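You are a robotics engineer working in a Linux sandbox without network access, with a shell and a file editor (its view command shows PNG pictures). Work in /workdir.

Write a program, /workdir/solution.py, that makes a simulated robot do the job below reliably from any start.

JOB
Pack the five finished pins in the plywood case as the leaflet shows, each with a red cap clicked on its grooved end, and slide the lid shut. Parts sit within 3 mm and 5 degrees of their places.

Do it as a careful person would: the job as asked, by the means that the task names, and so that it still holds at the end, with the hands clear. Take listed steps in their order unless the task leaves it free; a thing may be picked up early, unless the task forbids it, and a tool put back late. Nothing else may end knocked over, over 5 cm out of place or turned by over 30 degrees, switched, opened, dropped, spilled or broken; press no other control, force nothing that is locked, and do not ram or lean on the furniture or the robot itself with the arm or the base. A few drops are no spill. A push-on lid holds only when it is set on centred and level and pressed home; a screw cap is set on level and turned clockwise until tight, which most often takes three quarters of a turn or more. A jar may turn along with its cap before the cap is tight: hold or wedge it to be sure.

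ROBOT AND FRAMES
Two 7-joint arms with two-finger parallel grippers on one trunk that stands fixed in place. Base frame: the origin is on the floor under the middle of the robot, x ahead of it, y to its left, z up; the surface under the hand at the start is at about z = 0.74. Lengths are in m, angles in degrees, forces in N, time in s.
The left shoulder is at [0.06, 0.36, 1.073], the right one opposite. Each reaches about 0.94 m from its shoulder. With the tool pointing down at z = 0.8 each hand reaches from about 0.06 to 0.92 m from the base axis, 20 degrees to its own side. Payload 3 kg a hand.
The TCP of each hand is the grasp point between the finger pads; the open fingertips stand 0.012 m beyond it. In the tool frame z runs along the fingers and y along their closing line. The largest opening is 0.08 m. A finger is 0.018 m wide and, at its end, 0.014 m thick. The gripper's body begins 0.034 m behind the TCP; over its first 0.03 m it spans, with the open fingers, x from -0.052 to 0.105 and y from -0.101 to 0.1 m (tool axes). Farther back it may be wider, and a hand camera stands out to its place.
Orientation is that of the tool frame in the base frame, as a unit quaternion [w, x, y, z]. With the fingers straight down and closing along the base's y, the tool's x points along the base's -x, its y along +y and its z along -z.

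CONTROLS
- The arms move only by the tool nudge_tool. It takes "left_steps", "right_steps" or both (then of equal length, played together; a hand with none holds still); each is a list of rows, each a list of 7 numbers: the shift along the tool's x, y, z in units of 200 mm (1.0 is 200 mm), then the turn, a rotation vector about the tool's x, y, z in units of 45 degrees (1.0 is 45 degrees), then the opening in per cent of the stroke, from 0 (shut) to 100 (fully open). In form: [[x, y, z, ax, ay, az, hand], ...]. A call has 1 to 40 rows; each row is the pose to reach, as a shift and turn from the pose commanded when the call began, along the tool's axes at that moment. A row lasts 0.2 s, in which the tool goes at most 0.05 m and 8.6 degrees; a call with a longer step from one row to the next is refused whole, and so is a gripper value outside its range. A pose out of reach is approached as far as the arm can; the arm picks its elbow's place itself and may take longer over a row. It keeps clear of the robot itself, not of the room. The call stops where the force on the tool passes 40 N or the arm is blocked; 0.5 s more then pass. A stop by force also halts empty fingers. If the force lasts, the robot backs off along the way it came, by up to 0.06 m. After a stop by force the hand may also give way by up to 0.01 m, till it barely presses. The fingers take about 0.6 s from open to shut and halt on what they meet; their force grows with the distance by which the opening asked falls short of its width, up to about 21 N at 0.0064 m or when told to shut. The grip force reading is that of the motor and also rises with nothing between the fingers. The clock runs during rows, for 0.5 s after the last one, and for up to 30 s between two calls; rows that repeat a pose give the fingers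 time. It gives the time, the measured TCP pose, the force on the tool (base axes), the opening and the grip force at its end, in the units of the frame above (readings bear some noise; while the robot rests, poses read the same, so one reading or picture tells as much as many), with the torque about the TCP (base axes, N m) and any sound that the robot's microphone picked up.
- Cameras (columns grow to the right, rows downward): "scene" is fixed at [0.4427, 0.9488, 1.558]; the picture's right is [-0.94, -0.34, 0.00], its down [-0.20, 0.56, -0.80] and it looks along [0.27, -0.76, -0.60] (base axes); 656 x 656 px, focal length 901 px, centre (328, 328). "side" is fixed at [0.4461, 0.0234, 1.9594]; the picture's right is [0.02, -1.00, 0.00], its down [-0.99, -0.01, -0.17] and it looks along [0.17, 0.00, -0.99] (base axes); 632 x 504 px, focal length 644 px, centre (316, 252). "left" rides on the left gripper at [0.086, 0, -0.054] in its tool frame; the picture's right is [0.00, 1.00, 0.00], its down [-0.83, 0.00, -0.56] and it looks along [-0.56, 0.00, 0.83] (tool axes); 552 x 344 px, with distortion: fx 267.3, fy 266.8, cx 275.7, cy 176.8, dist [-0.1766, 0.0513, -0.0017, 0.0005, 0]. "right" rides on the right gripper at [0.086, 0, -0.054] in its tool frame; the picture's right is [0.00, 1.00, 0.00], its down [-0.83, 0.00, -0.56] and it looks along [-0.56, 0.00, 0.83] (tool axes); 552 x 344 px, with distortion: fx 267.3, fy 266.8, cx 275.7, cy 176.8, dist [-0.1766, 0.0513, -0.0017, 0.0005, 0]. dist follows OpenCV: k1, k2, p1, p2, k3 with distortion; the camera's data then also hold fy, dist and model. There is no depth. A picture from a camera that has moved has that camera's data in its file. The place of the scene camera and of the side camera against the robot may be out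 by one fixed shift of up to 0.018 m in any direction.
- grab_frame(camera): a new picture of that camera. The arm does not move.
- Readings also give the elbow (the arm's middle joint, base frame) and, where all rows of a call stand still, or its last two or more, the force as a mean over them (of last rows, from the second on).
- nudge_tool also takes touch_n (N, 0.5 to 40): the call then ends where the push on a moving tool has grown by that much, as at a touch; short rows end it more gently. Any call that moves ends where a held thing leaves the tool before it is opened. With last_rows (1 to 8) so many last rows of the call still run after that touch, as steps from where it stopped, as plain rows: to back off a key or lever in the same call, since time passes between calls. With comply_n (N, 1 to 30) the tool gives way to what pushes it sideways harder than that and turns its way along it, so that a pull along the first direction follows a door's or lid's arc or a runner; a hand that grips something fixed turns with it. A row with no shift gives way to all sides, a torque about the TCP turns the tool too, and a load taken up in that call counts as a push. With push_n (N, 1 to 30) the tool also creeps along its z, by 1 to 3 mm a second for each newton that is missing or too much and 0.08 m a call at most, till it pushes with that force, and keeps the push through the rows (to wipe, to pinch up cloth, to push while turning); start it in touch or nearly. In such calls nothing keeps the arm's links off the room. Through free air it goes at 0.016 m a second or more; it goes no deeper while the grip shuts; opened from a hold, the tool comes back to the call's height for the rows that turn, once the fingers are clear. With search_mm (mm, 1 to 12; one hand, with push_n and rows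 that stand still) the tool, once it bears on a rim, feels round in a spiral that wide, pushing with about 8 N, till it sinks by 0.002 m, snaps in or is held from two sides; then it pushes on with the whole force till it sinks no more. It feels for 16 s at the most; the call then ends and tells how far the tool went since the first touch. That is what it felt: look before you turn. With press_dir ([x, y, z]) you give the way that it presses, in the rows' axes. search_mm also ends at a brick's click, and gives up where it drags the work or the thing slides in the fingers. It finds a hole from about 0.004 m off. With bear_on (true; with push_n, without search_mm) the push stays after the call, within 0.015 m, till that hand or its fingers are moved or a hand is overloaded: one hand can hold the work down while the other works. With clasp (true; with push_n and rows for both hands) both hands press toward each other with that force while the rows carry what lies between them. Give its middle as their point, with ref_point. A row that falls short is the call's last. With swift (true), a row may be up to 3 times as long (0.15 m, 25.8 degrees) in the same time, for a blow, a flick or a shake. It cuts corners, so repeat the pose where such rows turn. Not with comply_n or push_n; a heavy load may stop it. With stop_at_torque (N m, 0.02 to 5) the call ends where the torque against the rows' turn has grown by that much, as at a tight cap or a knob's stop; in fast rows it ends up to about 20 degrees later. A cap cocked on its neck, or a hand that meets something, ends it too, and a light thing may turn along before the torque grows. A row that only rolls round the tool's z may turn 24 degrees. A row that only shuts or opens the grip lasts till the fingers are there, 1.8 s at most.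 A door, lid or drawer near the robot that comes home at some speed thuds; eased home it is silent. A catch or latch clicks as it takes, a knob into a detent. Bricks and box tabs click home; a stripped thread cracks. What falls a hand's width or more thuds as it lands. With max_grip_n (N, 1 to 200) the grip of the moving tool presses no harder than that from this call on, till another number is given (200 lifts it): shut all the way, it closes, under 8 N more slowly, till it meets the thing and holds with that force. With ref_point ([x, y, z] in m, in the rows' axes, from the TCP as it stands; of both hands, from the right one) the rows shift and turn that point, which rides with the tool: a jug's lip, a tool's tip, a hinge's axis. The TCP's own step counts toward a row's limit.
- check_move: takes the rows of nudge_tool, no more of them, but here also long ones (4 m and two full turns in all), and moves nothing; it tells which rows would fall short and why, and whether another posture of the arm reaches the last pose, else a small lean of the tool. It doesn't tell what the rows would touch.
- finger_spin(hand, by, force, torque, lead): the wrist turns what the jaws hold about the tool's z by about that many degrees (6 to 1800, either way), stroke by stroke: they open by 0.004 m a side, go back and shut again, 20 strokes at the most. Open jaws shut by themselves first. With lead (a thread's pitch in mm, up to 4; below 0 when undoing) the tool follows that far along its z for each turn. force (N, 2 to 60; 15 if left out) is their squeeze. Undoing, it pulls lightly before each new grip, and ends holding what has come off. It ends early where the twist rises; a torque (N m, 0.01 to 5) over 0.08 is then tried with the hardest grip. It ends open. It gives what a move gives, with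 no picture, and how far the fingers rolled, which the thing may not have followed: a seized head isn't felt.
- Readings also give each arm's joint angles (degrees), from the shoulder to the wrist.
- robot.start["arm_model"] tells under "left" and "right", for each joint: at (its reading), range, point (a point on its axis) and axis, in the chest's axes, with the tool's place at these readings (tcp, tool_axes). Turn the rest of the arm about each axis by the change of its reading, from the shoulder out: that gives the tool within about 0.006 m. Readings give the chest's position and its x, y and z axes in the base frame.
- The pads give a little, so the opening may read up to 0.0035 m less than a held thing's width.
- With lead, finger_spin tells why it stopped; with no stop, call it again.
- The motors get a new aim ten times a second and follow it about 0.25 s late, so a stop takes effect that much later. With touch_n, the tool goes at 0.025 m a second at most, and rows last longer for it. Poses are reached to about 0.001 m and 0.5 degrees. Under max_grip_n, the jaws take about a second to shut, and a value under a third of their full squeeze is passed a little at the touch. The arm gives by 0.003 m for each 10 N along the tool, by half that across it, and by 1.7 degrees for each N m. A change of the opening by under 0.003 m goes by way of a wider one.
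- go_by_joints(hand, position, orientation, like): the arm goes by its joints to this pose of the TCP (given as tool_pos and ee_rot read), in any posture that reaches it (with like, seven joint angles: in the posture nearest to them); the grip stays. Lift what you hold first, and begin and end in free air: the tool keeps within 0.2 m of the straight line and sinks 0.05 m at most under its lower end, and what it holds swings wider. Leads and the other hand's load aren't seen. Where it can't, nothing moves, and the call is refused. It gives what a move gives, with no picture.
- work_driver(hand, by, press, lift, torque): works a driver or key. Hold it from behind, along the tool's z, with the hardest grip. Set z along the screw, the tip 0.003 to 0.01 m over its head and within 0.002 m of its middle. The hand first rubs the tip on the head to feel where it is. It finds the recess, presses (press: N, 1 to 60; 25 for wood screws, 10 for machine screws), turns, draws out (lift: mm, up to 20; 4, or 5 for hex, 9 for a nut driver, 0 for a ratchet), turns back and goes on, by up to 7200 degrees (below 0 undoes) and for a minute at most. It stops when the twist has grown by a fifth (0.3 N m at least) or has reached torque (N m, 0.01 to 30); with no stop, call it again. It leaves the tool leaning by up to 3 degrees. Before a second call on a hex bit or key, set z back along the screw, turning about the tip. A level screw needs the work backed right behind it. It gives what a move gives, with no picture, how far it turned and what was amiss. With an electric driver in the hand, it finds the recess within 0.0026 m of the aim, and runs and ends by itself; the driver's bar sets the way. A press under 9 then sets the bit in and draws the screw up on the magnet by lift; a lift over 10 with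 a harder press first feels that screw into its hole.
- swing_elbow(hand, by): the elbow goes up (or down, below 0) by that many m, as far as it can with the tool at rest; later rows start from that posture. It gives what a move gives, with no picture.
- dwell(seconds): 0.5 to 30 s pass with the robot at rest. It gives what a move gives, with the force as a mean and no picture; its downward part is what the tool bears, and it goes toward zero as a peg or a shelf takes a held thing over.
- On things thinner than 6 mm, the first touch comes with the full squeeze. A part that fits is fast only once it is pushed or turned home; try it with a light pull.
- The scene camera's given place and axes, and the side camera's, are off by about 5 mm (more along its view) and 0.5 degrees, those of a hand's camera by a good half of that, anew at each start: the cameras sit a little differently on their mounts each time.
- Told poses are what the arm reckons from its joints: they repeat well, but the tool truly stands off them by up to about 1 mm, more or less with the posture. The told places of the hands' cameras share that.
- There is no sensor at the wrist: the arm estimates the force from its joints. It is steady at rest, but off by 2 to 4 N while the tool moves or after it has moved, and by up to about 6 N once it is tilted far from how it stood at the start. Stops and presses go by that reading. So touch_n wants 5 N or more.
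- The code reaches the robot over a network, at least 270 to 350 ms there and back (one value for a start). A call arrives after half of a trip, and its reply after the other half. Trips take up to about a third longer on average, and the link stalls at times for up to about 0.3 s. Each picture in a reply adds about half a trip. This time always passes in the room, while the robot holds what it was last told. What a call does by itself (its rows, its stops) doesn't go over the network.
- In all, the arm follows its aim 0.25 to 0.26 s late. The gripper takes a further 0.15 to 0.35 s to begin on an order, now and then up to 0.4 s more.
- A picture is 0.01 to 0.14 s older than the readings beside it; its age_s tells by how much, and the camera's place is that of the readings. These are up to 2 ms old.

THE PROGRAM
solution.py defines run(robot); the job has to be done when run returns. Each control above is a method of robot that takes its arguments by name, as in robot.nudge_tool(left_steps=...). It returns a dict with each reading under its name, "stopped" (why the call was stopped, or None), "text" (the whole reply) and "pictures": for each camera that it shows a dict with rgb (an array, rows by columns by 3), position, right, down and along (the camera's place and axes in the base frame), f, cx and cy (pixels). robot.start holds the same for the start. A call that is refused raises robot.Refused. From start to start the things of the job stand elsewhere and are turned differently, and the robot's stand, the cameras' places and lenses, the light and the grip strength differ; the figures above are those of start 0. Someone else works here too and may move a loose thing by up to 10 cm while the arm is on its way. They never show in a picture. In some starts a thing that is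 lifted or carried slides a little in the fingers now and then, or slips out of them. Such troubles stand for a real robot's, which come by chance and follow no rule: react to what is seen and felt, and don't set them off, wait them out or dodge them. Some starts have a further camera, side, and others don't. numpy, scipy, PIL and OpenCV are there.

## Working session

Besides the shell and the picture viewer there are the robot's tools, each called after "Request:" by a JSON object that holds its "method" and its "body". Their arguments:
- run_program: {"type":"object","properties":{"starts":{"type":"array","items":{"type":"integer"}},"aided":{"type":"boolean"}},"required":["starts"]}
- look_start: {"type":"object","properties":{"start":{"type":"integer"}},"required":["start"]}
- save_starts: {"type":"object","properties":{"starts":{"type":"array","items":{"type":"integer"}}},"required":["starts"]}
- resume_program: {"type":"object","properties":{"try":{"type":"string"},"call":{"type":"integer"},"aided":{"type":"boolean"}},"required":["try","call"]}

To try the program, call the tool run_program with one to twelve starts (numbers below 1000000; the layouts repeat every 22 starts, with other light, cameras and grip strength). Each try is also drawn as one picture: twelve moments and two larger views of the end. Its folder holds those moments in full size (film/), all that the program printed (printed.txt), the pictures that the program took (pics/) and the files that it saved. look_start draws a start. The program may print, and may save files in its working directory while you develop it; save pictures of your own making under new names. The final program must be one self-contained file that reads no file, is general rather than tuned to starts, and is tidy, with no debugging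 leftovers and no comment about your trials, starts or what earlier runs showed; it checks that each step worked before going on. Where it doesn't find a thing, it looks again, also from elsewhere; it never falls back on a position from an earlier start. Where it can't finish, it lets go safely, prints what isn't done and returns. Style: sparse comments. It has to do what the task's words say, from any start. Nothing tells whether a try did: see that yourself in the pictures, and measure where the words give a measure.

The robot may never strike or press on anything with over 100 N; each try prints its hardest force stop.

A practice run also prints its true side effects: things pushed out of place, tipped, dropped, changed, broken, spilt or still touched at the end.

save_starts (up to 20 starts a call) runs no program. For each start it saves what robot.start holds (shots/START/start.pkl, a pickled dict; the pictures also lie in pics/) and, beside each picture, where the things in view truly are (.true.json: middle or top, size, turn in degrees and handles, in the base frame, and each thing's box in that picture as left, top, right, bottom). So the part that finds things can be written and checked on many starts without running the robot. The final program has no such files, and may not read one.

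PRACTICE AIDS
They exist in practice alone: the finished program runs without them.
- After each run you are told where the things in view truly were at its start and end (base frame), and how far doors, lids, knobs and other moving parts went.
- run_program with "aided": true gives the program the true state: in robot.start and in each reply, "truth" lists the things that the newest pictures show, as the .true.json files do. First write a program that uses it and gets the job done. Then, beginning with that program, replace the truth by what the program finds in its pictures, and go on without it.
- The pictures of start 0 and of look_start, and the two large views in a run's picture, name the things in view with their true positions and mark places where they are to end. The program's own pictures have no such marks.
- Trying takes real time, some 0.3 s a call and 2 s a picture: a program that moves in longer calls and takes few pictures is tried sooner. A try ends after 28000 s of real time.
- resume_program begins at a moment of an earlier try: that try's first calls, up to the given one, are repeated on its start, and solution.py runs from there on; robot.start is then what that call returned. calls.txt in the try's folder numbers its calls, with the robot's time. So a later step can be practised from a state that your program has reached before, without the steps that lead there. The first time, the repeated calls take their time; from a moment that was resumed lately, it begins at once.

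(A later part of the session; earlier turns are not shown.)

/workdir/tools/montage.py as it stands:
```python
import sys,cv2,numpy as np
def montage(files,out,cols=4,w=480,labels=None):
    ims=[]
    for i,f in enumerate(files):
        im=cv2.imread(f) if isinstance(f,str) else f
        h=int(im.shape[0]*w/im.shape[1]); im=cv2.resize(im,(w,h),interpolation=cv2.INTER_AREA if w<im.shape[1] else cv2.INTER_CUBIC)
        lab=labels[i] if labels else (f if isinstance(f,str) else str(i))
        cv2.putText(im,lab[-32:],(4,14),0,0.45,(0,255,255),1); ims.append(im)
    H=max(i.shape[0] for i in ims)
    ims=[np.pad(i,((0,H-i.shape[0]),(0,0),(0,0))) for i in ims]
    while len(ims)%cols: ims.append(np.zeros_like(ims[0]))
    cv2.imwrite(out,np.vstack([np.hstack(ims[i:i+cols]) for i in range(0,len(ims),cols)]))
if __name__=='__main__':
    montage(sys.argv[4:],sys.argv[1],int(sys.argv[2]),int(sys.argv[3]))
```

```bash
cd /workdir; W=170 tools/tr.sh runs/049_start266 232 302 | grep -v "confirm<look_round" ; sed -n 92,262p src/g_plans.py
```

```text
232 525.7 l set_jaws<let_go<pack_pin [697.4 -35.7 36.4] yaw -173.9 [0.3 0.1] w 15.4 F [0.3 0 0.8] q 17 62 22 69 -25 54 -131 
233 527.8 l let_go<pack_pin [697 -35.6 100.7] yaw -173.9 [0.3 0.1] w 15.4 F [0.9 -0.5 0.8] q 16 55 24 72 -23 58 -131 
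234 LOOK l check_packed<pack_pin drift [-0.2 0.2 0 ]
 fit confirm<check_packed<pack_pin case [690.5 -36.8 0 0 0 6.2] d [-0.1 0.1 0 0 0 0 ] 0.96 
 fit offset<sits<review capped pin [607.5 19 26.3 -124 -6.5 -124.3] d [0 -0.2 -0.5 -0.2 0.1 0 ] 0.86 
 fit offset<sits<review capped pin [621.6 -108.8 26.6 -124 -6.8 -124.1] d [0.2 0.1 -0.3 0 0.1 0 ] 0.89 
 fit offset<sits<review capped pin [610.7 -13 26.3 -124 -6.6 -124.3] d [0 -0.1 -0.8 -0.1 0.2 0 ] 0.84 
 fit offset<sits<review capped pin [618.4 -76.7 26.3 -124 -6.6 -124.3] d [0 0 0 -0.1 0.2 0 ] 0.83 
 fit offset<sits<review capped pin [615.2 -44.8 26.6 -124.1 -6.6 -124.1] d [0.1 -0.1 0.3 -0.1 0 0 ] 0.84 
 SNAP 234 black comb 7
235 535.1 l travel<go<grasp [777.2 95.4 118.5] yaw -19.0 [-0.3 -4.7] w 32.4 F [1.5 0.1 -0.1] q 24 51 -5 74 4 51 0 
236 539.6 l travel<go<grasp [831.5 183 67.8] yaw 82.8 [-1.1 -7.9] w 32.4 F [0.2 0.3 0.6] q 26 62 -20 65 23 48 86 
237 LOOK l confirm<grasp<take drift [0.2 0.2 0.1]
 fit confirm<grasp<take black comb [840.4 198.9 0 0 0 -6.7] d [-0.1 0.8 0 0 0 0 ] 0.92 
238 542.3 l grasp<take<tackle [833.4 183.1 47.1] yaw 83.4 [-1 -8.] w 32.4 F [0.9 -0.7 0.8] q 26 65 -20 63 23 47 87 
239 544.3 l grasp<take<tackle [837.7 183.1 19.5] yaw 83.4 [-0.9 -7.9] w 32.4 F [0.7 -0.3 0 ] q 24 70 -19 58 23 47 88 
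240 545.7 l set_jaws<close_on<grasp [837.5 183.1 19.5] yaw 82.8 [-1 -8.1] w 11.5 F [0.4 -0.7 -0.2] q 24 70 -19 58 23 47 87 
241 547.6 l lift<take<tackle [837.2 183.5 59.1] yaw 82.8 [-1.1 -8 ] w 11.3 F [0.8 -0.5 0.9] q 25 65 -20 62 22 49 87 
242 553.0 l travel<go<hover [748.5 21.5 117.1] yaw -51.3 [-0.2 -1.3] w 0.0 F [-0.4 0.1 0.4] q 25 54 2 68 -2 57 -24 STOP 23 (left hand): the held thing left the tool; the 
##### Setback: the black comb left the fingers.
243 554.8 l set_jaws<let_go<draw_back [748.7 21.3 117.5] yaw -51.3 [-0.3 -1.4] w 10.1 F [0.1 0 0.2] q 25 54 2 68 -2 57 -24 
244 556.4 l let_go<draw_back [748.5 21.6 146.8] yaw -51.3 [-0.3 -1.4] w 10.1 F [0.7 -0.6 1.1] q 25 51 2 68 -2 60 -24 
245 558.1 l rise<draw_back [747.4 21.8 225.8] yaw -51.3 [-0.3 -1.4] w 10.1 F [1.1 1.2 0.7] q 25 46 2 65 -2 67 -24 
 SNAP 245 hunt black comb
246 561.2 l travel<go<look_round [701.8 9 259.7] yaw 0.1 [0.1 -0.1] w 79.7 F [1.6 0.2 1.3] q 32 37 -5 75 3 68 27 
247 LOOK l look_round<hunt<account drift [0.2 0.1 0.2]
248 565.8 l travel<go<look_round [743.9 63.8 260 ] yaw -74.7 [-0.3 0 ] w 79.7 F [0.7 -0.1 -0.4] q 19 40 7 70 -4 70 -49 
249 LOOK l look_round<hunt<account drift [0 0.3 0.1]
250 570.4 l travel<go<look_round [765 56.4 260 ] yaw -150.1 [0.3 -0.2] w 79.7 F [0.7 0 0.4] q 13 48 18 58 -14 76 -121 
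251 LOOK l look_round<hunt<account drift [-0.2 0.2 -0.2]
 STRAY black comb [758.7 9 770 ] found 6s
 fit hunt<account black comb [805.5 104.9 6 55.8 -80.2 52.6] d [0 0 0 0 0 -0.] 0.81 
252 583.1 l travel<go<look_round [772.7 96.8 135.3] yaw -0.1 [0.1 0.1] w 79.7 F [1.2 0.2 1.5] q 26 52 -8 69 7 60 17 
253 LOOK l look_round<hunt<account drift [0 -0.1 0 ]
254 587.1 l travel<go<look_round [794.7 125.7 134.5] yaw -75.0 [0.3 0 ] w 79.7 F [-0.2 -1.2 -0.1] q 15 55 5 64 -5 62 -55 
255 LOOK l look_round<hunt<account drift [-0.3 0.1 -0.2]
256 591.7 l travel<go<look_round [808.5 119.1 135.1] yaw -150.1 [-0.1 0.1] w 79.7 F [0.7 -0.5 0.5] q 9 60 17 55 -16 67 -126 
257 LOOK l look_round<hunt<account drift [-0.1 0.1 -0.2]
 fit offset<sits<claim black comb [728.9 -33.3 26.7 0.1 0 6.2] d [0.1 0.2 -0.3 0.1 -0.1 0 ] 0.32 
 STRAY black comb [802.5 96.9 770 ] found 7s
 fit hunt<account black comb [805.7 105.2 6.8 54.7 -79.1 53.2] d [0 0 0 0 0 0.] 0.86 
 fit offset<sits<review capped pin [607.2 18.8 26.5 -124 -6.7 -124.2] d [0.1 -1.1 -1.3 0.1 0.1 0 ] 0.74 
 fit offset<sits<review capped pin [610.9 -13.1 27 -124.5 -6.6 -123.9] d [0.1 -0.8 -1 -0.1 -0.3 0 ] 0.74 
 fit offset<sits<review capped pin [615.7 -44.9 26.8 -124.3 -6.6 -124 ] d [0.1 -0.8 0.3 -0.1 -0.1 0 ] 0.72 
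 SNAP 257 black comb 7
 SNAP 257 tackle black comb
258 608.8 l travel<go<rake [879.5 271.2 90 ] yaw -166.7 [10 -40.9] w 79.7 F [0.6 -0.8 3.1] q 11 58 -10 77 -48 9 -113 
259 LOOK l rake<tackle<fetch drift [-0.1 0.1 -0.2]
260 LOOK l confirm<rake<tackle drift [0 0 -0.]
 fit confirm<rake<tackle black comb [924.1 234.5 0 0 0 -22.5] d [-0.4 0.2 0 0 0 0 ] 0.98 
261 612.0 l rake<tackle<fetch [927.1 271.5 47.7] yaw -166.5 [9.8 -41 ] w 79.7 F [1 -1.6 2.1] q 6 75 -2 53 -42 16 -124 
262 613.9 l rake<tackle<fetch [927.4 271.6 25.8] yaw -166.5 [9.9 -40.9] w 79.7 F [1.3 -0.5 2.4] q 6 79 -2 48 -41 17 -124 
263 616.5 l rake<tackle<fetch [895.8 284.1 25.3] yaw -166.6 [9.8 -40.8] w 79.7 F [0.9 -2 2 ] q 9 70 -9 65 -46 8 -114 
264 619.2 l rake<tackle<fetch [850 284.5 95.3] yaw -166.6 [9.8 -40.8] w 79.7 F [1 -1.5 1.7] q 15 53 -16 86 -49 3 -108 
265 LOOK l confirm<rake<tackle drift [-0.1 0.2 -0.1]
 fit confirm<rake<tackle black comb [894.6 246.2 0 0 0 -22.4] d [0.2 -0.5 0 0 0 0.1] 0.96 
 SNAP 265 tackle black comb
266 629.5 l travel<go<rake [862.4 283.7 90.2] yaw -182.4 [-1.7 -35.6] w 79.7 F [2.2 -0.9 2.6] q -7 56 12 82 -46 9 -143 
267 LOOK l rake<tackle<fetch drift [-0.3 0.5 -0.2]
268 LOOK l confirm<rake<tackle drift [0.1 0 -0.1]
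 fit confirm<rake<tackle black comb [894.3 246.2 0 0 0 -22.4] d [-0.3 -0.1 0 0 0 0 ] 0.89 
269 632.9 l rake<tackle<fetch [908.8 283.4 47.9] yaw -182.5 [-1.3 -36.3] w 79.7 F [2.1 -1.3 1.1] q -7 71 16 62 -43 15 -150 
270 634.8 l rake<tackle<fetch [910 282.6 26.5] yaw -182.4 [-1.6 -35.7] w 79.7 F [0.4 -1.3 4.4] q -6 75 16 58 -42 15 -152 
271 637.4 l rake<tackle<fetch [876.2 295.1 24.6] yaw -182.2 [-1.7 -36.2] w 79.7 F [2.2 -1.5 1.2] q -7 67 11 72 -46 7 -144 
272 640.1 l rake<tackle<fetch [831.2 295.6 94.5] yaw -182.3 [-1.7 -36.2] w 79.7 F [2.4 -1.7 1.1] q -6 50 8 92 -49 3 -137 
273 LOOK l confirm<rake<tackle drift [-0.4 0.3 -0.2]
 fit confirm<rake<tackle black comb [863.8 259.3 0 0 0 -23.2] d [-1.1 0.5 0 0 0 -0.8] 0.93 
 SNAP 273 tackle black comb
274 653.5 l travel<go<grasp [835.5 246.7 92.3] yaw -25.7 [-2 -18.] w 32.4 F [0.9 -0.9 -0.2] q 14 52 -7 82 9 29 -22 
275 657.6 l travel<go<grasp [837.2 218.9 69.1] yaw 66.7 [-3.4 -7.3] w 32.4 F [0.7 -0.4 1.4] q 24 63 -23 65 29 50 64 
276 LOOK l confirm<grasp<take drift [0.1 0.1 0 ]
 fit confirm<grasp<take black comb [863.6 259.9 0 0 0 -23.2] d [-0.5 0.5 0 0 0 0 ] 0.90 
277 660.1 l grasp<take<tackle [840.5 217.9 46.6] yaw 66.6 [-2.9 -7.4] w 32.4 F [1.3 -0.2 0.5] q 24 66 -22 62 29 49 64 
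278 662.2 l grasp<take<tackle [843.5 216.5 18.2] yaw 66.7 [-2.9 -7.4] w 32.4 F [1.1 0.1 2 ] q 23 70 -22 58 28 48 65 
279 663.7 l set_jaws<close_on<grasp [843.5 216.5 18.5] yaw 66.8 [-3.4 -7.3] w 11.5 F [1.6 -0.3 1.2] q 22 70 -21 58 29 48 65 
280 665.5 l lift<take<tackle [843.5 215.7 58.2] yaw 66.8 [-3.4 -7.3] w 11.5 F [1.1 0.2 -0.4] q 23 65 -22 61 28 50 65 
281 671.8 l travel<go<put_down [829.8 378.3 40.2] yaw -89.5 [0.1 0.2] w 11.5 F [0.8 -0.2 0.5] q -2 64 0 61 -1 55 -90 
282 673.9 l put_down<fetch<pack_comb [830 378.6 19 ] yaw -90.3 [-0.4 -0.2] w 11.5 F [1.1 0.9 3.4] q -2 66 1 60 -1 53 -92 
283 675.2 l set_jaws<let_go<put_down [829.5 378.2 17.8] yaw -90.4 [0.1 -0.4] w 21.4 F [1.2 0.2 1.1] q -2 66 1 61 -1 53 -91 
284 677.0 l let_go<put_down<fetch [830.2 378.4 58.6] yaw -90.4 [0.1 -0.4] w 21.4 F [0.8 0.1 0.2] q -2 61 1 63 -1 55 -91 
 SNAP 284 tackle black comb
285 690.5 l travel<go<grasp [829.5 322.9 92.1] yaw 64.6 [0.2 0 ] w 21.4 F [1.3 0.6 0.9] q 17 61 -24 63 23 60 58 
286 692.7 l travel<go<grasp [830.4 313.9 68.5] yaw 89.7 [-0.2 0.3] w 21.4 F [1.6 0.5 -1.4] q 19 64 -26 61 27 60 82 
287 LOOK l confirm<grasp<take drift [0.2 0.3 -0.1]
 fit confirm<grasp<take black comb [829 331 0 0 0 -0.4] d [-1 1 0 0 0 -0.4] 0.93 
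288 695.4 l grasp<take<tackle [829.2 314.8 47.3] yaw 89.7 [0.2 -0.4] w 21.4 F [1.4 0.9 1.3] q 19 66 -26 62 28 58 82 
289 697.4 l grasp<take<tackle [828.7 315.6 19.1] yaw 89.7 [-0.2 0.2] w 21.4 F [1.3 0.4 1.1] q 18 69 -25 58 28 57 82 
290 698.7 l set_jaws<close_on<grasp [828.7 315.3 19.2] yaw 89.4 [-0.2 0.2] w 11.3 F [0.9 0.4 0.5] q 18 69 -24 58 28 57 82 
291 700.3 l lift<take<tackle [828.5 315.1 58.7] yaw 89.4 [-0.2 0.2] w 11.3 F [0.4 0.3 -0.3] q 20 65 -27 61 29 60 81 
292 706.1 l travel<go<hover [736 9.9 117.6] yaw -69.1 [0 0.3] w 11.3 F [0.9 0.4 -0.1] q 28 53 0 68 0 59 -42 
293 708.0 l travel<go<hover [727.7 -17.7 102 ] yaw -84.0 [0.2 -0.3] w 11.3 F [0.8 -0.4 0.7] q 28 56 3 66 -3 58 -53 
294 LOOK l hover<pack_comb drift [-0.1 -0.1 -0.1]
 fit check_load<hover<pack_comb black comb [729.6 -33.8 83.3 -1 -0.4 5.8] d [0.2 0.4 0.1 0 -1.1 0.3] 0.82 
 fit confirm<hover<pack_comb case [691.3 -37.2 0 0 0 6.2] d [0.3 0.4 0 0 0 0 ] 0.93 
295 711.1 l lower_comb<pack_comb [726.9 -17.8 92.6] yaw -83.5 [-6.6 -0.5] w 11.3 F [1.2 0.2 -0.9] q 25 55 6 71 1 51 -56 
296 712.6 l lower_comb<pack_comb [727.2 -18.1 81.5] yaw -83.5 [-6.5 -0.5] w 11.3 F [1.1 -0.5 -0.1] q 25 56 6 71 1 50 -56 
297 716.5 l lower_comb<pack_comb [727.2 -12.2 47.4] yaw -84.0 [-6.9 -0.9] w 11.5 F [1.1 -5.2 5.7] q 24 59 6 71 1 46 -57 
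298 718.4 l set_jaws<let_go<pack_comb [727.4 -12.2 47.4] yaw -83.8 [-6.8 -0.9] w 19.2 F [1.5 -0.5 1.4] q 24 59 6 71 1 46 -57 
299 720.5 l let_go<pack_comb [726.2 -3.3 103.3] yaw -83.8 [-6.7 -0.9] w 19.2 F [1.3 -0.2 0.7] q 23 52 6 75 1 50 -58 
300 724.5 l pack_comb [708.2 -35.1 135.2] yaw 6.2 [-0.2 0.2] w 19.2 F [1.1 0 0.3] q 38 52 -11 69 10 60 33 
301 LOOK l check_packed<pack_comb drift [-0.2 -0.1 -0.1]
 fit confirm<check_packed<pack_comb case [691.1 -33.6 0 0 0 6.5] d [0.1 3.6 0 0 0 0.3] 0.93 
 fit offset<sits<review capped pin [608.4 21.5 26.6 -124.3 -7.2 -123.4] d [-0.4 -0.2 0.2 0.1 -0.4 0 ] 0.91 
 fit offset<sits<review capped pin [623.2 -105.6 26.7 -124.4 -6.9 -123.7] d [-0.3 0.1 0.4 -0.2 -0.3 0 ] 0.88 
 fit offset<sits<review capped pin [611.2 -10.2 26.3 -124 -6.9 -123.9] d [-0.2 -0.2 -0.6 -0.1 0 0 ] 0.89 
 fit offset<sits<review capped pin [619.3 -73.8 26.5 -124 -7 -123.9] d [-0.1 -0.1 0.1 0 0 0 ] 0.89 
 fit offset<sits<review capped pin [616.2 -41.9 26.6 -124.1 -7 -123.9] d [0 -0.1 0.7 -0.1 -0.1 0 ] 0.84 
 fit offset<sits<review black comb [728.9 -29.2 27.3 0 0.1 6.5] d [0.1 0.1 0.3 0 0.1 0 ] 0.86 
 SNAP 301 black comb 8
 SNAP 301 tackle black comb
##### Setback: no black comb can be grasped where it is.
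302 734.2 l set_jaws<let_go<draw_back [708.2 -35 135.3] yaw 6.2 [-0.2 0.2] w 19.2 F [0.7 0.2 0.4] q 38 52 -11 69 10 60 33 


def in_the_way(things, start, end, margin=6):
    """The things that hinder the case's slide or would be boxed in by it."""
    size, way = SHAPES['case'].size, [slid(start, end, part) for part in (0.2, 0.4, 0.6, 0.8)]
    return [thing for thing in things if any(covers(pose, size, thing.cloud(), margin) for pose in way)
            or covers(end, size, thing.cloud(), 42 if thing.kind == 'cap' else margin + 4)]


def work_place(bench, tools):
    """Where both arms reach all of the case, and the things that have to make way."""
    case, best = bench.one('case'), (1e4, None, None)
    others = [thing for thing in bench.loose if thing is not case]
    places = [on_table(*place) for place in product(range(630, 731, 10), range(-120, 61, 10), range(-24, 25, 6))]
    efforts = [np.abs(untwist(inv(pose) @ case.pose)) @ [0.25, 0.5, 0, 0, 0, 1.5] for pose in places]
    for effort, pose in sorted(zip(efforts, places), key=lambda pair: pair[0]):
        if effort < best[0] and workable(bench, tools, pose):
            blockers = in_the_way(others, case.pose, pose)
            cost = effort + sum({'block': 1e4, 'lid': 200}.get(thing.kind, 60) for thing in blockers)
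            best = min(best, (cost, pose, blockers), key=lambda plan: plan[0])
    if best[1] is None:
        raise Setback('there is no room for the case within reach')
    return best[1:]


def attitudes(load):
    """Orientations of the tool for putting a load down, with their costs: level, and right side up if it can."""
    for azimuth, pitch in product(range(-180, 180, 15), (0, 12, -12, 30, 42, 54)):
        tool = pitched(azimuth, pitch)
        pose = tool @ load.grip
        if load.kind == 'cap':
            cost = 20 * np.degrees(np.arccos(pose[2, 2].clip(-1, 1))) + (0 if pitch < 15 else abs(azimuth - 30))
        elif load.kind == 'capped pin':
            cost = 900 * abs(pose[2, 2]) + 90 * abs(pose[1, 2])
        else:
            cost = 900 * abs(pose[2, 1]) + (abs(heading(pose)) if load.kind == 'lid' else 60 * abs(pose[0, 1]))
        yield cost + abs(pitch), tool


def free_spot(bench, arm, case_goal):
    """The tool's pose that leaves its load out of the case's way, where it can be taken again."""
    load, obstacles = arm.load, np.r_[bench.cloud(), Thing('case', case_goal).cloud()]
    taken = cKDTree(obstacles[:, :2])
    spots = grid(range(560, 831, 15), range(-60 if load.kind == 'cap' else -480, 481, 15)).reshape(-1, 2)
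    plans = [(cost + np.linalg.norm(spot - arm.tool[:2, 3]) + 12 * max(0.0, 45 - room), spot, tool)
             for cost, tool in sorted(attitudes(load), key=lambda pair: pair[0])[:24]
             for spot, room in zip(spots, taken.query(spots)[0]) if room > 22]
    for margin, (_, spot, tool) in product((30, 15), sorted(plans, key=lambda plan: plan[0])):
        part = Thing(load.kind, tool @ load.grip)
        tool = shift(*spot - part.middle()[:2, 3], TABLE - part.lowest()) @ tool
        tool = raised(tool, max(0.0, 1 - over_table(tool, load.width + 10)))
        part.pose = tool @ load.grip
        if (part.cloud()[:, 0].min() > 545 and taken.query(part.cloud()[:, :2])[0].min() > margin
                and (tool[2, 2] < -0.7 or spot[0] < 610) and arm.reaches(tool, EASY_STRETCH)
                and not in_the_way([part], bench.one('case').pose, case_goal) and clearance(tool, 38, obstacles) > 5):
            return tool
    raise Setback(f'there is no room for the {load.kind}')


def meeting(giver, taker):
    """The two tools' poses and the taker's load for passing a comb on, a quarter turn nearer to a hold from the top."""
    kind, plans = giver.load.kind, []
    for yaw, side, flip in product((0, 180), (0, 90, -90), (0, 180)):
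        giving = turn(x=-45 * giver.sign) @ turn(z=yaw) @ DOWN
        giving = shift(*np.array([580, 0, TABLE + 190]) - (giving @ giver.load.grip)[:3, 3]) @ giving
        load = comb_load(taker, kind, BY_END, side)
        taking = giving @ giver.load.grip @ turn(z=flip) @ inv(load.grip)
        if taking[2, 2] < -0.5 and taking[1, 2] * giver.sign > 0.5 and apart(giving, taking) > BY_END:
            plans.append((abs(side), giving, taking, load))
    return min(plans, key=lambda plan: plan[0])[1:]


def footing(bar):
    """The frame on the table under a comb or a lying pin, with y along it."""
    along = bar.pose[:, 2 if bar.kind == 'capped pin' else 1]
    return on_table(*bar.middle()[:2, 3], bearing(along) % 180 - 90)


def hook(bar, along, skew, pitch, gap=0.0):
    """Open fingers swung forward, their tips behind a bar's top edge; with a skew, only the farther one."""
    back, _, top = apply(inv(footing(bar)), bar.cloud()).max(0) if bar.kind in SEATS else (5, 0, 11)
    edge = footing(bar) @ shift(back + gap, along, top)
    return edge @ pitched(skew, pitch) @ shift(9, -40 * np.sign(skew), HOOK_DEPTH / np.cos(np.radians(pitch)) - 12)


def best_hook(arm, bar, obstacles):
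    """The easiest hook, or None. At a pitch over 42 degrees the wrist would come down on things."""
    spots = (-12, 12, -48, 48) if bar.kind == 'beech comb' else (0, -12, 12, -28, 28, -48, 48)
    ways = [*product((0, -16, 16, -28, 28), [0], (30, 36, 42)), *product(spots, (-20, 20, -28, 28, -36, 36), (36, 42))]
    plans = []
    for along, skew, pitch in ways:
        tool = hook(bar, along, skew, pitch, HOOK_GAP)
        if arm.stretch(tool) <= FULL_STRETCH and arm.inward(tool) < 27 and clearance(tool, 80, obstacles) > 0.5:
            strain = max(0.0, arm.stretch(tool) - EASY_STRETCH) ** 2 / 8 + max(0.0, arm.inward(tool) - 10)
            plans.append((strain + abs(along) * (0.7 if skew else 0.15) + abs(skew) / 3 + pitch / 10, along, skew, pitch))
    return min(plans)[1:] if plans else None


def dragged(bar, move):
    """A bar after a move that is given in its footing."""
    return Thing(bar.kind, footing(bar) @ move @ inv(footing(bar)) @ bar.pose)


def rake_goal(arm, bar, along, obstacles):
    """The move that brings a bar to a near place on the robot's side where it can be grasped; or None."""
    foot, best = footing(bar), (-np.inf, None)
    for x, y, yaw in product(range(10, 161, 5), (0, -20, 20), (0, -8, 8, -16, 16)):
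        cost = x / 15 + abs(y) / 20 + abs(yaw) / 10
        if max(abs(y), abs(yaw)) > x / 3 or 10 - cost < best[0]:
            continue
        move = inv(foot) @ shift(-x, y) @ foot @ turn(z=yaw)
        there = dragged(bar, move)
        if covers(foot @ move, (12, 169), obstacles, 4) or clearance(hook(there, along, 0, 30), 80, obstacles) <= 3:
            continue
        grasp = best_grasp(arm, Thing(bar.kind, shift(x=4) @ there.pose), obstacles)
        if grasp and grasp.merit - cost > best[0] and best_grasp(arm, there, obstacles):
            best = (grasp.merit - cost, move)
    return best[1]


def rake_plan(arm, bar, bench):
    """The hook for a bar on the table and the move that the bar will make; or None."""
    hooked = bar.kind not in ('cap', 'lid') and bar.lowest() < TABLE + 3 and best_hook(arm, bar, bench.cloud())
    if not hooked:
        return None
    along, skew, _ = hooked
    share = SKEW_PULL / (1 + (along / 45) ** 2)
    move = shift(x=-share) @ turn(z=np.degrees(share * along / 45 ** 2)) if skew else rake_goal(arm, bar, along, bench.cloud(bar))
    return None if move is None else (*hooked, move)


def presses(thing):
    """Poses of the shut fingers that bear on top of a thing, the most upright first."""
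    along, cloud = thing.pose[:3, 2 if thing.kind == 'capped pin' else 1], thing.cloud()
    for pitch, offset in product((0, 15, 30, 42), [0] if thing.kind == 'cap' else (16, -16, 48, -48)):
        point = thing.middle()[:3, 3] + offset * along
        distances = np.linalg.norm(cloud[:, :2] - point[:2], axis=1)
        point[2] = cloud[distances < distances.min() + 6, 2].max()
        for azimuth in range(0, 360, 15):
            yield at(point, pitched(azimuth, pitch)) @ shift(x=9 * (pitch > 0), z=-12)


def free_run(thing, way, others):
    """How far a thing can slide that way before it meets another or nears the table's edge."""
    steps, sky = np.arange(0, 241, 5), np.array([0, 0, 1e5])
    points = thing.cloud() + [0, 0, 3] + steps[:, None, None] * way
    points = points.reshape(-1, 3)
    under = np.any([other.shape.hides(apply(inv(other.pose), points), sky @ other.pose[:3, :3]) for other in others], axis=0)
    hindered = (under | ~over_the_table(points, -30)).reshape(len(steps), -1).sum(1)
    return steps[np.argmax(np.r_[hindered[1:] > np.minimum.accumulate(hindered)[:-1], True])]


def drag_plan(arms, thing, bench):
    """The arm, its pose on the thing and the shortest slide after which the thing can be grasped; or None."""
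    obstacles, others, slides = bench.cloud(thing), bench.around(thing), []
    starts = [(arm, tool) for tool in presses(thing) for arm in arms
              if arm.reaches(tool, FULL_STRETCH - 4) and clearance(tool, 0, obstacles) > 1.5]
    rolls = thing.shape.turned and abs(thing.pose[2, 2]) < 0.9
    for angle in bearing(thing.pose[:, 2]) + np.array([0, 180, 15, -15, 165, 195]) if rolls else range(0, 360, 15):
        way = turn(z=angle)[:3, 0]
        slides += [(length, way) for length in range(15, free_run(thing, way, others) - 4, 15)]
    for length, way in sorted(slides, key=lambda slide: slide[0]) if starts else ():
        places = [Thing(thing.kind, shift(*(length - back) * way) @ thing.pose) for back in (0, 8)]
        if any(all(best_grasp(arm, place, obstacles) for place in places) for arm in arms):
            for arm, tool in starts:
                stations = [shift(*part * length * way) @ tool for part in np.linspace(1, 0, length // 15, endpoint=False)]
                if all(arm.reaches(pose, FULL_STRETCH - 4) and clearance(pose, 0, obstacles) > 1.5 for pose in stations):
                    return arm, tool, length * way
    return None
```

View /workdir/runs/049_start266/film.png

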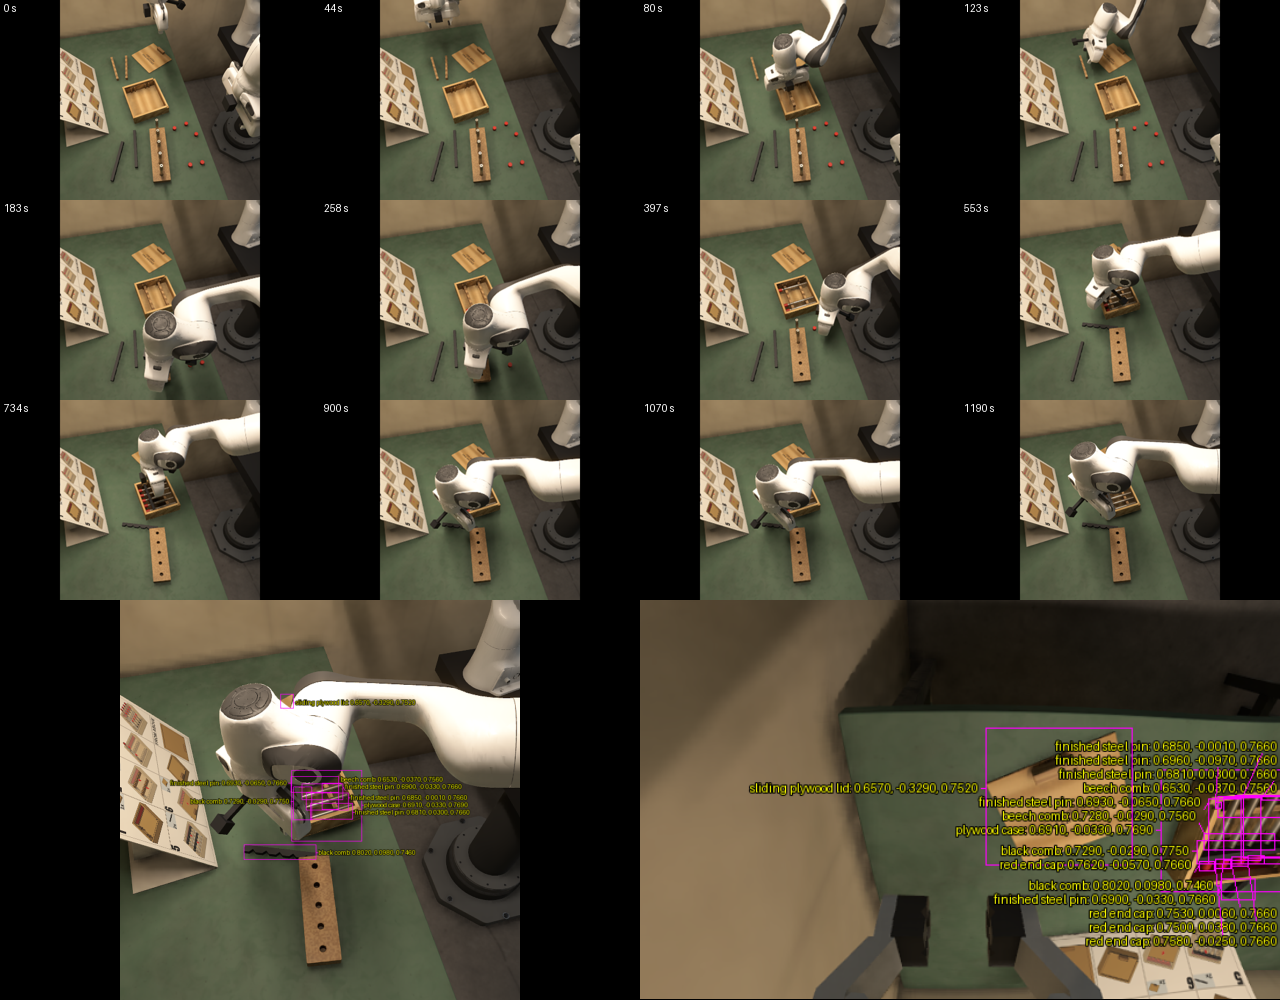

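```bash
cd /workdir && ls tools dev; cat tools/plan_test.py; sed -n 1,60p src/d_stray.py; nproc
```

```text
dev:
base0.py
base1.py
debug.py
x_bind.py
x_cfg.py
x_drag.py
x_drop.py
x_ins.py
x_lay.py
x_lay2.py
x_lid.py
x_off.py
x_reach.py
x_resume.py
x_side.py
x_survey.py
x_var.py
x_watch.py

tools:
axial_stat.py
build.sh
comb_stat.py
cover.py
dev.py
drift_stat.py
ed.py
fit0.py
geo.py
held_test.py
hollow.py
hollow2.py
kin.py
layouts.py
montage.py
plan_test.py
q_stat.py
score_stat.py
see.py
snap.py
stats.py
stray_lib.py
tr.sh
zoom.py
from dev import *
import layouts
class R:
    start=pickle.load(open('/workdir/shots/0/start.pkl','rb'))
lean=lambda t:np.degrees(np.arccos(np.clip(-t[2,2],-1,1)))
job=Job(R)
for n in (map(int,sys.argv[1:]) if sys.argv[1:] else range(22)):
    t0=time.time()
    b=job.bench=Bench(); b.loose=true_things(n); case=b.one('case')
    try: goal,bl=work_place(b,job.tools)
    except Setback as e: print(n,e); continue
    out=f'{n} {show(case.pose)[[0,1,5]].round().astype(int)}->{show(goal)[[0,1,5]].round().astype(int)} {[t.kind for t in bl] or ""}'
    for t in bl:
        g=job.choose_grasp([t])
        if not g: out+=' NOGRASP'; continue
        arm=g.arm; arm.load=g.hold.load; b.loose.remove(t); arm.tool=t.pose@g.hold.tool; p0=t.pose
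        t.pose=squared(t.kind,free_spot(b,arm,goal)@arm.load.grip); arm.load=None; b.loose.append(t)
        out+=' %.0f>%.0f%s '%(g.merit,apart(p0,t.pose),'' if t.stands() else 'NOSTAND')
    case.pose=goal
    def combs(kind):
        o=''
        for k in range(2):
          try:
            for _ in range(6):
                g=job.choose_grasp(b.all(kind))
                if g and g.hold.cost<AWKWARD: break
                t=min(b.all(kind),key=lambda c:c.pose[0,3]); arm=job.left if t.pose[1,3]>0 else job.right
                pl=rake_plan(arm,t,b)
                if not pl: raise Setback('norake')
                al,sk,p,mv=pl; o+=' [%d %d %d s%.0f i%.0f'%(al,sk,p,arm.stretch(hook(t,al,sk,p,HOOK_GAP)),arm.inward(hook(t,al,sk,p,HOOK_GAP)))
                gl=dragged(t,mv).pose; o+=' d%.0f]'%apart(gl,t.pose); t.pose=gl
            o+=' %s%.0f/l%.0f/%.0f'%(g.arm.side[0],g.merit,lean(g.thing.pose@g.hold.tool),-g.hold.load.grip[0,3]); b.loose.remove(g.thing)
          except Setback as e: o+=' '+str(e).upper(); b.loose.remove(t)
        return o
    out+=combs('beech comb')+' |'
    for k in range(5):
        g=job.choose_grasp(b.all('cap')); out+=' %s%.0f'%(g.arm.side[0],g.merit) if g else ' NOCAP'; b.loose.remove(g.thing); b.drawn+=1
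    out+=' |'+combs('black comb'); g=job.choose_grasp(b.all('lid')); out+=' lid %.0f'%g.merit if g else ' NOLID'
    print(out,'%.0fs'%(time.time()-t0),flush=True)
# ---------------------------------------------------------------- finding things that have fallen

# Frames on each part's long edges, the rolls about them to try, points that have its tint, and its core.
Stray = namedtuple('Stray', 'edges rolls probes core')
STRAYS = {
    'cap': Stray((), (), [(0, 0, 9)], [(0, 0, 9)]),
    'capped pin': Stray([shift(6, 0, 76) @ turn(x=way) for way in (90, -90)], range(0, 360, 30), [(0, 0, 140), (0, 0, 148)],
                        corners([0], [0], range(8, 146, 4))),
    'lid': Stray([turn(z=side) @ shift(89.5 if side % 180 else 83.5, 0, PLATE) @ turn(z=way)
                  for side in (0, 90, 180, 270) for way in (0, 180)], range(-30, 31, 2), corners((-60, 60), (-60, 60), [PLATE]),
                 corners(range(-75, 76, 5), range(-75, 76, 5), [6])),
    **{kind: Stray([shift(x, 0, z) for x in (-6, 6) for z in (0, SHAPES[kind].size[2])], range(0, 360, 15),
                   corners([0], (-76, -48, -16, 16, 48, 76), [9]), corners([0], range(-76, 77, 4), [level]))
       for kind, level in (('beech comb', 6), ('black comb', 12))},
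}
RED_WALL = corners([INNER_X], (-INNER_Y, INNER_Y), (FLOOR, RIM))


def unexplained(shot, known):
    """The pixels whose edges, and those whose colours, are not due to the known things."""
    ways = np.array([(np.cos(angle), np.sin(angle)) for angle in np.radians(np.arange(0, 180, 15))])
    layers, colours = np.ones((len(ways), *shot.log.shape[:2]), np.uint8), np.ones(shot.log.shape[:2], np.float32)
    for thing in known:
        _, pixel, normal, _, _ = shot.outline(thing.shape, thing.pose, known)
        if len(pixel) < 3:
            continue
        strokes = (pixel[:, None] + [[-3], [3]] * (normal[:, ::-1] * [-1, 1])[:, None]).round().astype(np.int32)
        alike, hull = np.abs(ways @ normal.T) > 0.95, cv2.convexHull(strokes.reshape(-1, 2))
        for layer, chosen in zip(layers, alike):
            cv2.polylines(layer, strokes[chosen], False, 0, 3)
            if thing.shape.turned and chosen.mean() > 0.4:
                cv2.fillConvexPoly(layer, hull, 0)
        if thing.kind == 'case' and apply(inv(thing.pose), shot.pose[:3, 3])[0] < INNER_X:
            cv2.fillConvexPoly(colours, cv2.convexHull(shot.project(apply(thing.pose, RED_WALL)).astype(np.int32)), 0)
        if thing.kind in ('cap', 'capped pin'):
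            cap = drum(11, thing.shape.size[2] + np.array([-20, 2]))
            cv2.fillConvexPoly(colours, cv2.convexHull(shot.project(apply(thing.pose, cap)).astype(np.int32)), 0)
    uu, uv, vv = np.moveaxis(cv2.blur(shot.tensor, (3, 3)), -1, 0)
    way = np.round(np.degrees(np.arctan2(2 * uv, uu - vv)) / 30).astype(int) % len(ways)
    edges = np.take_along_axis(layers, way[None], 0)[0].astype(np.float32)
    return shot.cover_fingers(edges, 0), shot.cover_fingers(colours, 0)


class Clues:
    """What a picture shows near a place, apart from the things that are known."""

    def __init__(self, shot, table, kind, place, known):
        self.eye, self.shape, self.probes = shot.pose[:3, 3], SHAPES[kind], STRAYS[kind].probes
        edges, colours = unexplained(shot, known)
        self.shot, self.tint = copy(shot), tinted(shot, table, SEARCHES[kind].tint)
        self.shot.tensor = cv2.GaussianBlur(shot.tensor * edges[..., None], (0, 0), 0.7)
        self.plane = grid(*[place[k] + np.arange(-220, 221) for k in (0, 1)], [place[2]])[:, :, 0]
        self.log, self.free, self.blobs = (sample(image, shot.project(self.plane)) for image in (shot.log, edges, colours * self.tint))
        self.free *= over_the_table(self.plane, 40)

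    def lifted(self, points, heights):
        """Where the rays through points pass the heights."""
        return self.eye + (points - self.eye) * ((heights - self.eye[2]) / (points[..., 2] - self.eye[2]))[..., None]

    def long_edges(self):
2
```

```bash
cd /workdir && cat tools/cover.py; cat tools/layouts.py | head -40; cat tools/dev.py | head -60; cat dev/x_drop.py
```

```text
from dev import *
import types
class R:
    start=pickle.load(open('/workdir/shots/0/start.pkl','rb'))
def scene(n,kind,rng):
    job=Job(R()); b=job.bench; b.loose=true_things(n); case=b.one('case')
    goal,blockers=work_place(b,job.tools); case.pose=goal
    b.loose=[t for t in b.loose if t not in blockers or t.kind!='cap']
    k={'beech comb':rng.integers(0,2),'cap':rng.integers(2,7),'capped pin':rng.integers(2,7),'black comb':rng.integers(7,9),'lid':9}[kind]
    b.packed=SEATING[:k]; b.drawn=int(np.clip(k-2+(kind=='capped pin'),0,5))
    for name,left in (('beech comb',max(0,2-k)),('black comb',min(2,9-k)),('cap',5-b.drawn)):
        L=sorted(b.all(name),key=lambda t:-t.pose[0,3]); src=L[min(len(L)-1,max(0,left-1))] if L else None
        if name==kind: origin=src.pose[:2,3]; left-=1
        for t in L[left:]: b.loose.remove(t)
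    if kind=='capped pin': origin=b.hole(b.drawn-1)[:2,3]
    if kind=='lid': origin=b.one('lid').pose[:2,3]; b.loose.remove(b.one('lid'))
    end=b.hole(b.drawn)[:2,3] if kind=='cap' else (case.pose@SEATING[k].pose@SEATING[k].shape.middle)[:2,3]
    return job,origin,end
def H(b,xy):
    z=np.full(len(xy),TABLE)
    for t in b.around():
        for s in t.shape.planes:
            P=s@inv(t.pose); c=P[:,2]; v=-(xy@P[:,:2].T+P[:,3])
            up=(v[:,c>1e-6]/c[c>1e-6]).min(1); lo=(v[:,c<-1e-6]/c[c<-1e-6]).max(1); ok=(v[:,np.abs(c)<=1e-6]>=0).all(1)&(up>=lo)
            z=np.where(ok,np.maximum(z,up),z)
    return z
def drop(b,kind,origin,end,rng):
    shape=SHAPES[kind]
    while True:
        t=min(1,rng.uniform(0,1.3)); near=t==1 and kind!='cap'
        xy=origin+t*(end-origin)+rng.normal(0,{'cap':60}.get(kind,12 if near else 35),2)
        base=heading(b.one('case').pose)+(0 if kind=='capped pin' else 90)
        yaw=base+rng.normal(0,12) if near else rng.uniform(0,360) if kind in('cap','capped pin') else base+rng.normal(0,30)
        side=rng.choice([0,90,-90,180],p=[.3,.3,.3,.1]); L=9 if kind=='cap' else 76 if kind=='capped pin' else 84
        w,h=(17,17) if kind=='cap' else (12,12) if kind=='capped pin' else shape.size[[2,0] if side%180 else [0,2]]
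        d=turn(z=yaw)[:2,0]; n=turn(z=yaw)[:2,1]; s=np.linspace(-L,L,57)
        z=np.max([H(b,xy+s[:,None]*d+u*n) for u in(-w/2,0,w/2)],0)
        if kind=='capped pin': z[-7:]+=2.5
        if z.max()>TABLE+70 or not over_the_table(np.r_[xy,0],-20) or (xy+s[:,None]*d)[:,0].max()>945: continue
        slopes=np.linspace(-1,1,401); c=(z[None]-slopes[:,None]*s).max(1); k=np.argmin(c+1e-6*np.abs(slopes)); a=np.degrees(np.arctan(slopes[k]))
        if abs(a)>(3 if kind=='cap' else 40): continue
        F=shift(*xy,c[k]+h/2/np.cos(np.radians(a)))@turn(z=yaw)@turn(y=-a)
        if kind=='cap': P=F@turn(y=[0,90,90,180][[0,90,-90,180].index(side)])
        elif kind=='capped pin': P=F@turn(y=90)
        else: P=F@turn(z=-90)@turn(y=side)
        return Thing(kind,squared(kind,P@inv(shape.middle)))
def where(b,t):
    on=[o.kind for o in b.loose if o is not t and o.kind in('case','block','lid') and covers(o.pose,o.shape.size,t.cloud(),0)]
    return '+'.join(on) or 'table'
def one(a):
    kind,seed=a; rng=np.random.default_rng(seed); job,o,e=scene(seed%22,kind,rng); b=job.bench
    t=drop(b,kind,o,e,rng); b.loose.append(t); t0=time.time(); w=where(b,t); res='FAIL'
    g=job.choose_grasp([t])
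    if g and not (g.hold.cost>AWKWARD and rake_plan(job.left if t.middle()[1,3]>0 else job.right,t,b)):
        res='handy' if g.hold.load.handy else 'pass' if g.hold.load.pass_on else 'regrasp'
        if res=='regrasp':
            b.loose.remove(t); g.arm.load=g.hold.load; g.arm.tool=t.pose@g.hold.tool
            try: free_spot(b,g.arm,b.one('case').pose)
            except Setback: res='NOSPOT'
    else:
        arm=job.left if t.middle()[1,3]>0 else job.right
        res='rake' if rake_plan(arm,t,b) else 'drag' if drag_plan(list(job.sides),t,b) else 'FAIL'
    return kind,seed,w,res,time.time()-t0,b,t
def picture(b,t,text):
    im=np.full((330,420,3),255,np.uint8); px=lambda p:np.c_[210-p[:,1]*0.55,330-(p[:,0]-500)*0.7*0.55/0.7*1.2].astype(np.int32)
    px=lambda p:np.c_[230-p[:,1]*0.6,320-(p[:,0]-500)*0.6].astype(np.int32)
    for o in [x for x in b.around(t)]+[t]:
        cv2.polylines(im,[cv2.convexHull(px(apply(o.pose,o.shape.hull)))],True,(0,0,255) if o is t else (90,90,90),2 if o is t else 1)
    cv2.putText(im,text,(4,14),0,0.45,(0,0,0),1); return im
if __name__=='__main__':
    from multiprocessing import Pool
    N=int(sys.argv[1]); kinds=[k for k in ('beech comb','cap','capped pin','black comb') if len(sys.argv)<3 or k.split()[0] in sys.argv[2:]]
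    with Pool(2) as p: Rs=p.map(one,[(k,s) for k in kinds for s in range(N)],1)
    for k in kinds:
        print(k,dict(Counter(r[3] for r in Rs if r[0]==k)),'bad:',dict(Counter(r[2] for r in Rs if r[0]==k and r[3].isupper())),'max %.0fs'%max(r[4] for r in Rs if r[0]==k))
    bad=[picture(r[5],r[6],'%s %d %s z%.0f t%.0f s%.0f'%(r[0][:6],r[1],r[3],r[6].middle()[2,3]-TABLE,np.degrees(np.arcsin(r[6].pose[2,2 if 'cap' in r[0] else 1])),np.degrees(np.arccos(r[6].pose[2,2])))) for r in Rs if r[3].isupper()]
    if bad: tile(bad[:20],'/workdir/view/a.png',5)
import json,glob,numpy as np,cv2
def truth(n):
    out={}
    for f in sorted(glob.glob(f'/workdir/shots/{n}/pics/*.true.json')):
        d=json.load(open(f))
        for t in (d if isinstance(d,list) else d['things']):
            out[(t['name'],tuple(t['centre']))]=t
    return list(out.values())
def draw(ts,k=560,extra=()):
    im=np.full((int(.56*k),int(.95*k),3),255,np.uint8)
    P=lambda x,y:(int((0.45-y)*k),int((1.04-x)*k))
    for s in (1,-1): cv2.circle(im,P(.06,.36*s),int(.785*k),(200,200,200),1)
    cv2.line(im,P(.52,1),P(.52,-1),(0,150,0),1)
    for t in ts:
        x,y,_=t['centre'];a,b,_=t['size'];c,s=np.cos(np.radians(t['yaw'])),np.sin(np.radians(t['yaw']))
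        col=(0,0,255) if 'cap' in t['name'] else (0,0,0) if 'black' in t['name'] else (255,0,0) if 'pin' in t['name'] else (0,120,200)
        cv2.polylines(im,[np.array([P(x+c*i*a/2-s*j*b/2,y+s*i*a/2+c*j*b/2) for i,j in((1,1),(1,-1),(-1,-1),(-1,1))])],True,col,1)
    for poly,col in extra: cv2.polylines(im,[np.array([P(*p[:2]) for p in poly])],True,col,1)
    return im
if __name__=='__main__':
    from montage import montage
    montage([draw(truth(n)) for n in range(22)],'/workdir/view/layouts.png',4,500)
    print({t['name'] for n in range(40) for t in truth(n)},{t['foot_top_z'][0] for n in range(40) for t in truth(n)})
import sys,json,glob,pickle,os,time
sys.path.insert(0,'/workdir/tools')
_src=''.join(open(f).read() for f in sorted(glob.glob('/workdir/src/[a-z]_*.py')))
exec(compile(_src,'solution','exec'))
from montage import montage
np.set_printoptions(precision=2,suppress=True,linewidth=200)
NOM=np.eye(4); NOM[:3,3]=[86,0,-54]
def _nom():
    s=pickle.load(open('/workdir/shots/0/start.pkl','rb')); p=s['pictures']['right']
    tool=tpose(s,'right'); return inv(tool)@Shot(p,tool,80,np.eye(4)).told
def tpose(r,h):
    q=r[h+'_ee_rot']; T=shift(*1000*np.array(r[h+'_tool_pos'])); T[:3,:3]=Rotation.from_quat([*q[1:],q[0]]).as_matrix(); return T
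NOM=_nom()
def shot_file(f,opening=80,mount=np.eye(4)):
    p=json.load(open(f.replace('.png','.json'))); p['rgb']=cv2.imread(f)[:,:,::-1].copy()
    return Shot(p,Shot.told_pose(p)@inv(NOM),opening,mount)
def shot_log(e,mount=np.eye(4)):
    t,h,x=e; return Shot(x['pictures'][h],tpose(x['reading'],h),1000*x['reading'][h+'_width'],mount)
def draw(shot,things,k=3,box=None,gamma=0.7,others=()):
    im=cv2.resize((255*(shot.lens['rgb'][:,:,::-1]/255.)**gamma).astype(np.uint8),None,fx=k,fy=k,interpolation=cv2.INTER_CUBIC)
    allp=[]
    for t in things:
        _,px,n,_,_=shot.outline(SHAPES[t.kind],t.pose,others); allp.append(px)
        for q in px: cv2.circle(im,tuple(int(z) for z in ((q+0.5)*k-0.5).round()),1 if k>2 else 0,(255,255,0),-1)
        if len(px) and box is None: cv2.putText(im,'%s %.2f'%(t.kind[:5],t.score),tuple(int(z) for z in px.min(0)*k),0,0.45,(0,255,255),1)
    if box=='auto':
        a=np.concatenate(allp); box=[*np.maximum(a.min(0)-10,0).astype(int),*(a.max(0)+10).astype(int)]
    return im if box is None else im[box[1]*k:box[3]*k,box[0]*k:box[2]*k]
def show(p): return np.r_[p[:3,3]-[0,0,TABLE],untwist(p)[3:]]
def tile(ims,out,cols):
    H=max(i.shape[0] for i in ims);W=max(i.shape[1] for i in ims)
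    ims=[np.pad(i,((0,H-i.shape[0]),(0,W-i.shape[1]),(0,0))) for i in ims]
    while len(ims)%cols: ims.append(np.zeros_like(ims[0]))
    cv2.imwrite(out,np.vstack([np.hstack(ims[i:i+cols]) for i in range(0,len(ims),cols)]))
def run_shots(d):
    L=pickle.load(open(d+'/log.pkl','rb')); fs=[f for f in sorted(glob.glob(d+'/pics/*.png'),key=lambda f:int(os.path.basename(f).split('_')[0])) if not os.path.basename(f).startswith('000')]
    fs=fs[len(fs)-len(L):] if len(fs)>=len(L) else fs
    out=[]
    for e,f in zip(L,fs):
        e=dict(e); e['file']=f; out.append(e)
    return out
def shot_of(e,mount=None): 
    s=shot_file(e['file'],e['opening'],e['mount'] if mount is None else mount); return s
NM={'plywood case':'case','sliding plywood lid':'lid','beech comb':'beech comb','black comb':'black comb','red end cap':'cap'}
def true_things(n):
    from layouts import truth
    ts=truth(n%22); T=[Thing(NM[o['name']],on_table(1000*o['centre'][0],1000*o['centre'][1],o['yaw']+90),1) for o in ts if o['name'] in NM]
    P=[o for o in ts if 'pin' in o['name']]; T.append(Thing('block',on_table(*1000*np.mean([o['centre'][:2] for o in P],0),P[0]['yaw']+90),1))
    return T


_TOTAL = {'beech comb': 40, 'cap': 110, 'capped pin': 300, 'black comb': 50, 'lid': 25}
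_KINDS = globals().get('DROP_KINDS', list(_TOTAL))
_DUE = {}
def _due(arm, rows):
    if not _DUE:
        rng = np.random.default_rng(int(np.asarray(arm.robot.start['pictures']['scene']['rgb']).sum()) + globals().get('DROP_SEED', 0) if 'scene' in arm.robot.start['pictures'] else globals().get('DROP_SEED', 0))
        _DUE.update({k: sorted(rng.integers(2, n, _KINDS.count(k))) for k, n in _TOTAL.items()}, case=[])
    due = _DUE[arm.load.kind]
    due[:] = [d - rows for d in due]
    if due and due[0] < 0:
        return max(0, due.pop(0) + rows)
def _release(arm, steps, k):
    steps = list(steps[:k + 4]); steps += [steps[-1]] * (k + 4 - len(steps))
    rows = [[*map(float, s / [200, 200, 200, 45, 45, 45]), (arm.load.width + 5) / 0.8 * (i >= k)] for i, s in enumerate(steps)]
    load, arm.load = arm.load, None
    arm.read(arm.robot.nudge_tool(**{arm.side + '_steps': rows}))
    arm.read(arm.robot.nudge_tool(**{arm.side + '_steps': [[0] * 6 + [rows[-1][6]]]}))
    print('INJECTED drop of', load.kind, 'at', (arm.tool[:3, 3] - [0, 0, TABLE]).round())
    arm.load = load
    _play(arm, [np.zeros(6)])
_play, _swing = Arm.play, Arm.swing
def _pl(self, steps, **o):
    if self.load and not o and len(steps) > 2 and _sys._getframe(2).f_code.co_name in ('travel', 'rise', 'lift', 'draw_pin'):
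        k = _due(self, len(steps))
        if k is not None and self.tool[2, 3] + 0 > 0:
            return _release(self, steps, k)
    _play(self, steps, **o)
Arm.play = _pl
class _Robot:
    def __init__(self, robot): self._r = robot
    def __getattr__(self, name): return getattr(self._r, name)
    def go_by_joints(self, hand, **k):
        arm = getattr(_JOB[0], hand)
        if arm.load and _due(arm, 15) is not None:
            _release(arm, [np.zeros(6)], 0)
        return self._r.go_by_joints(hand=hand, **k)
_run0 = run
def run(robot): _run0(_Robot(robot))
```

```bash
cd /workdir && time timeout 560 ./py tools/cover.py 66
```

```text
beech comb {'rake': 7, 'pass': 40, 'handy': 11, 'regrasp': 4, 'drag': 4} bad: {} max 7s
cap {'regrasp': 34, 'handy': 11, 'FAIL': 14, 'drag': 7} bad: {'block': 6, 'table': 8} max 35s
capped pin {'regrasp': 14, 'handy': 45, 'rake': 1, 'drag': 4, 'FAIL': 2} bad: {'block': 1, 'table': 1} max 26s
black comb {'rake': 11, 'handy': 10, 'pass': 36, 'FAIL': 1, 'regrasp': 5, 'drag': 3} bad: {'table': 1} max 7s
real	3m9.453s
user	6m9.631s
sys	0m3.441s
```

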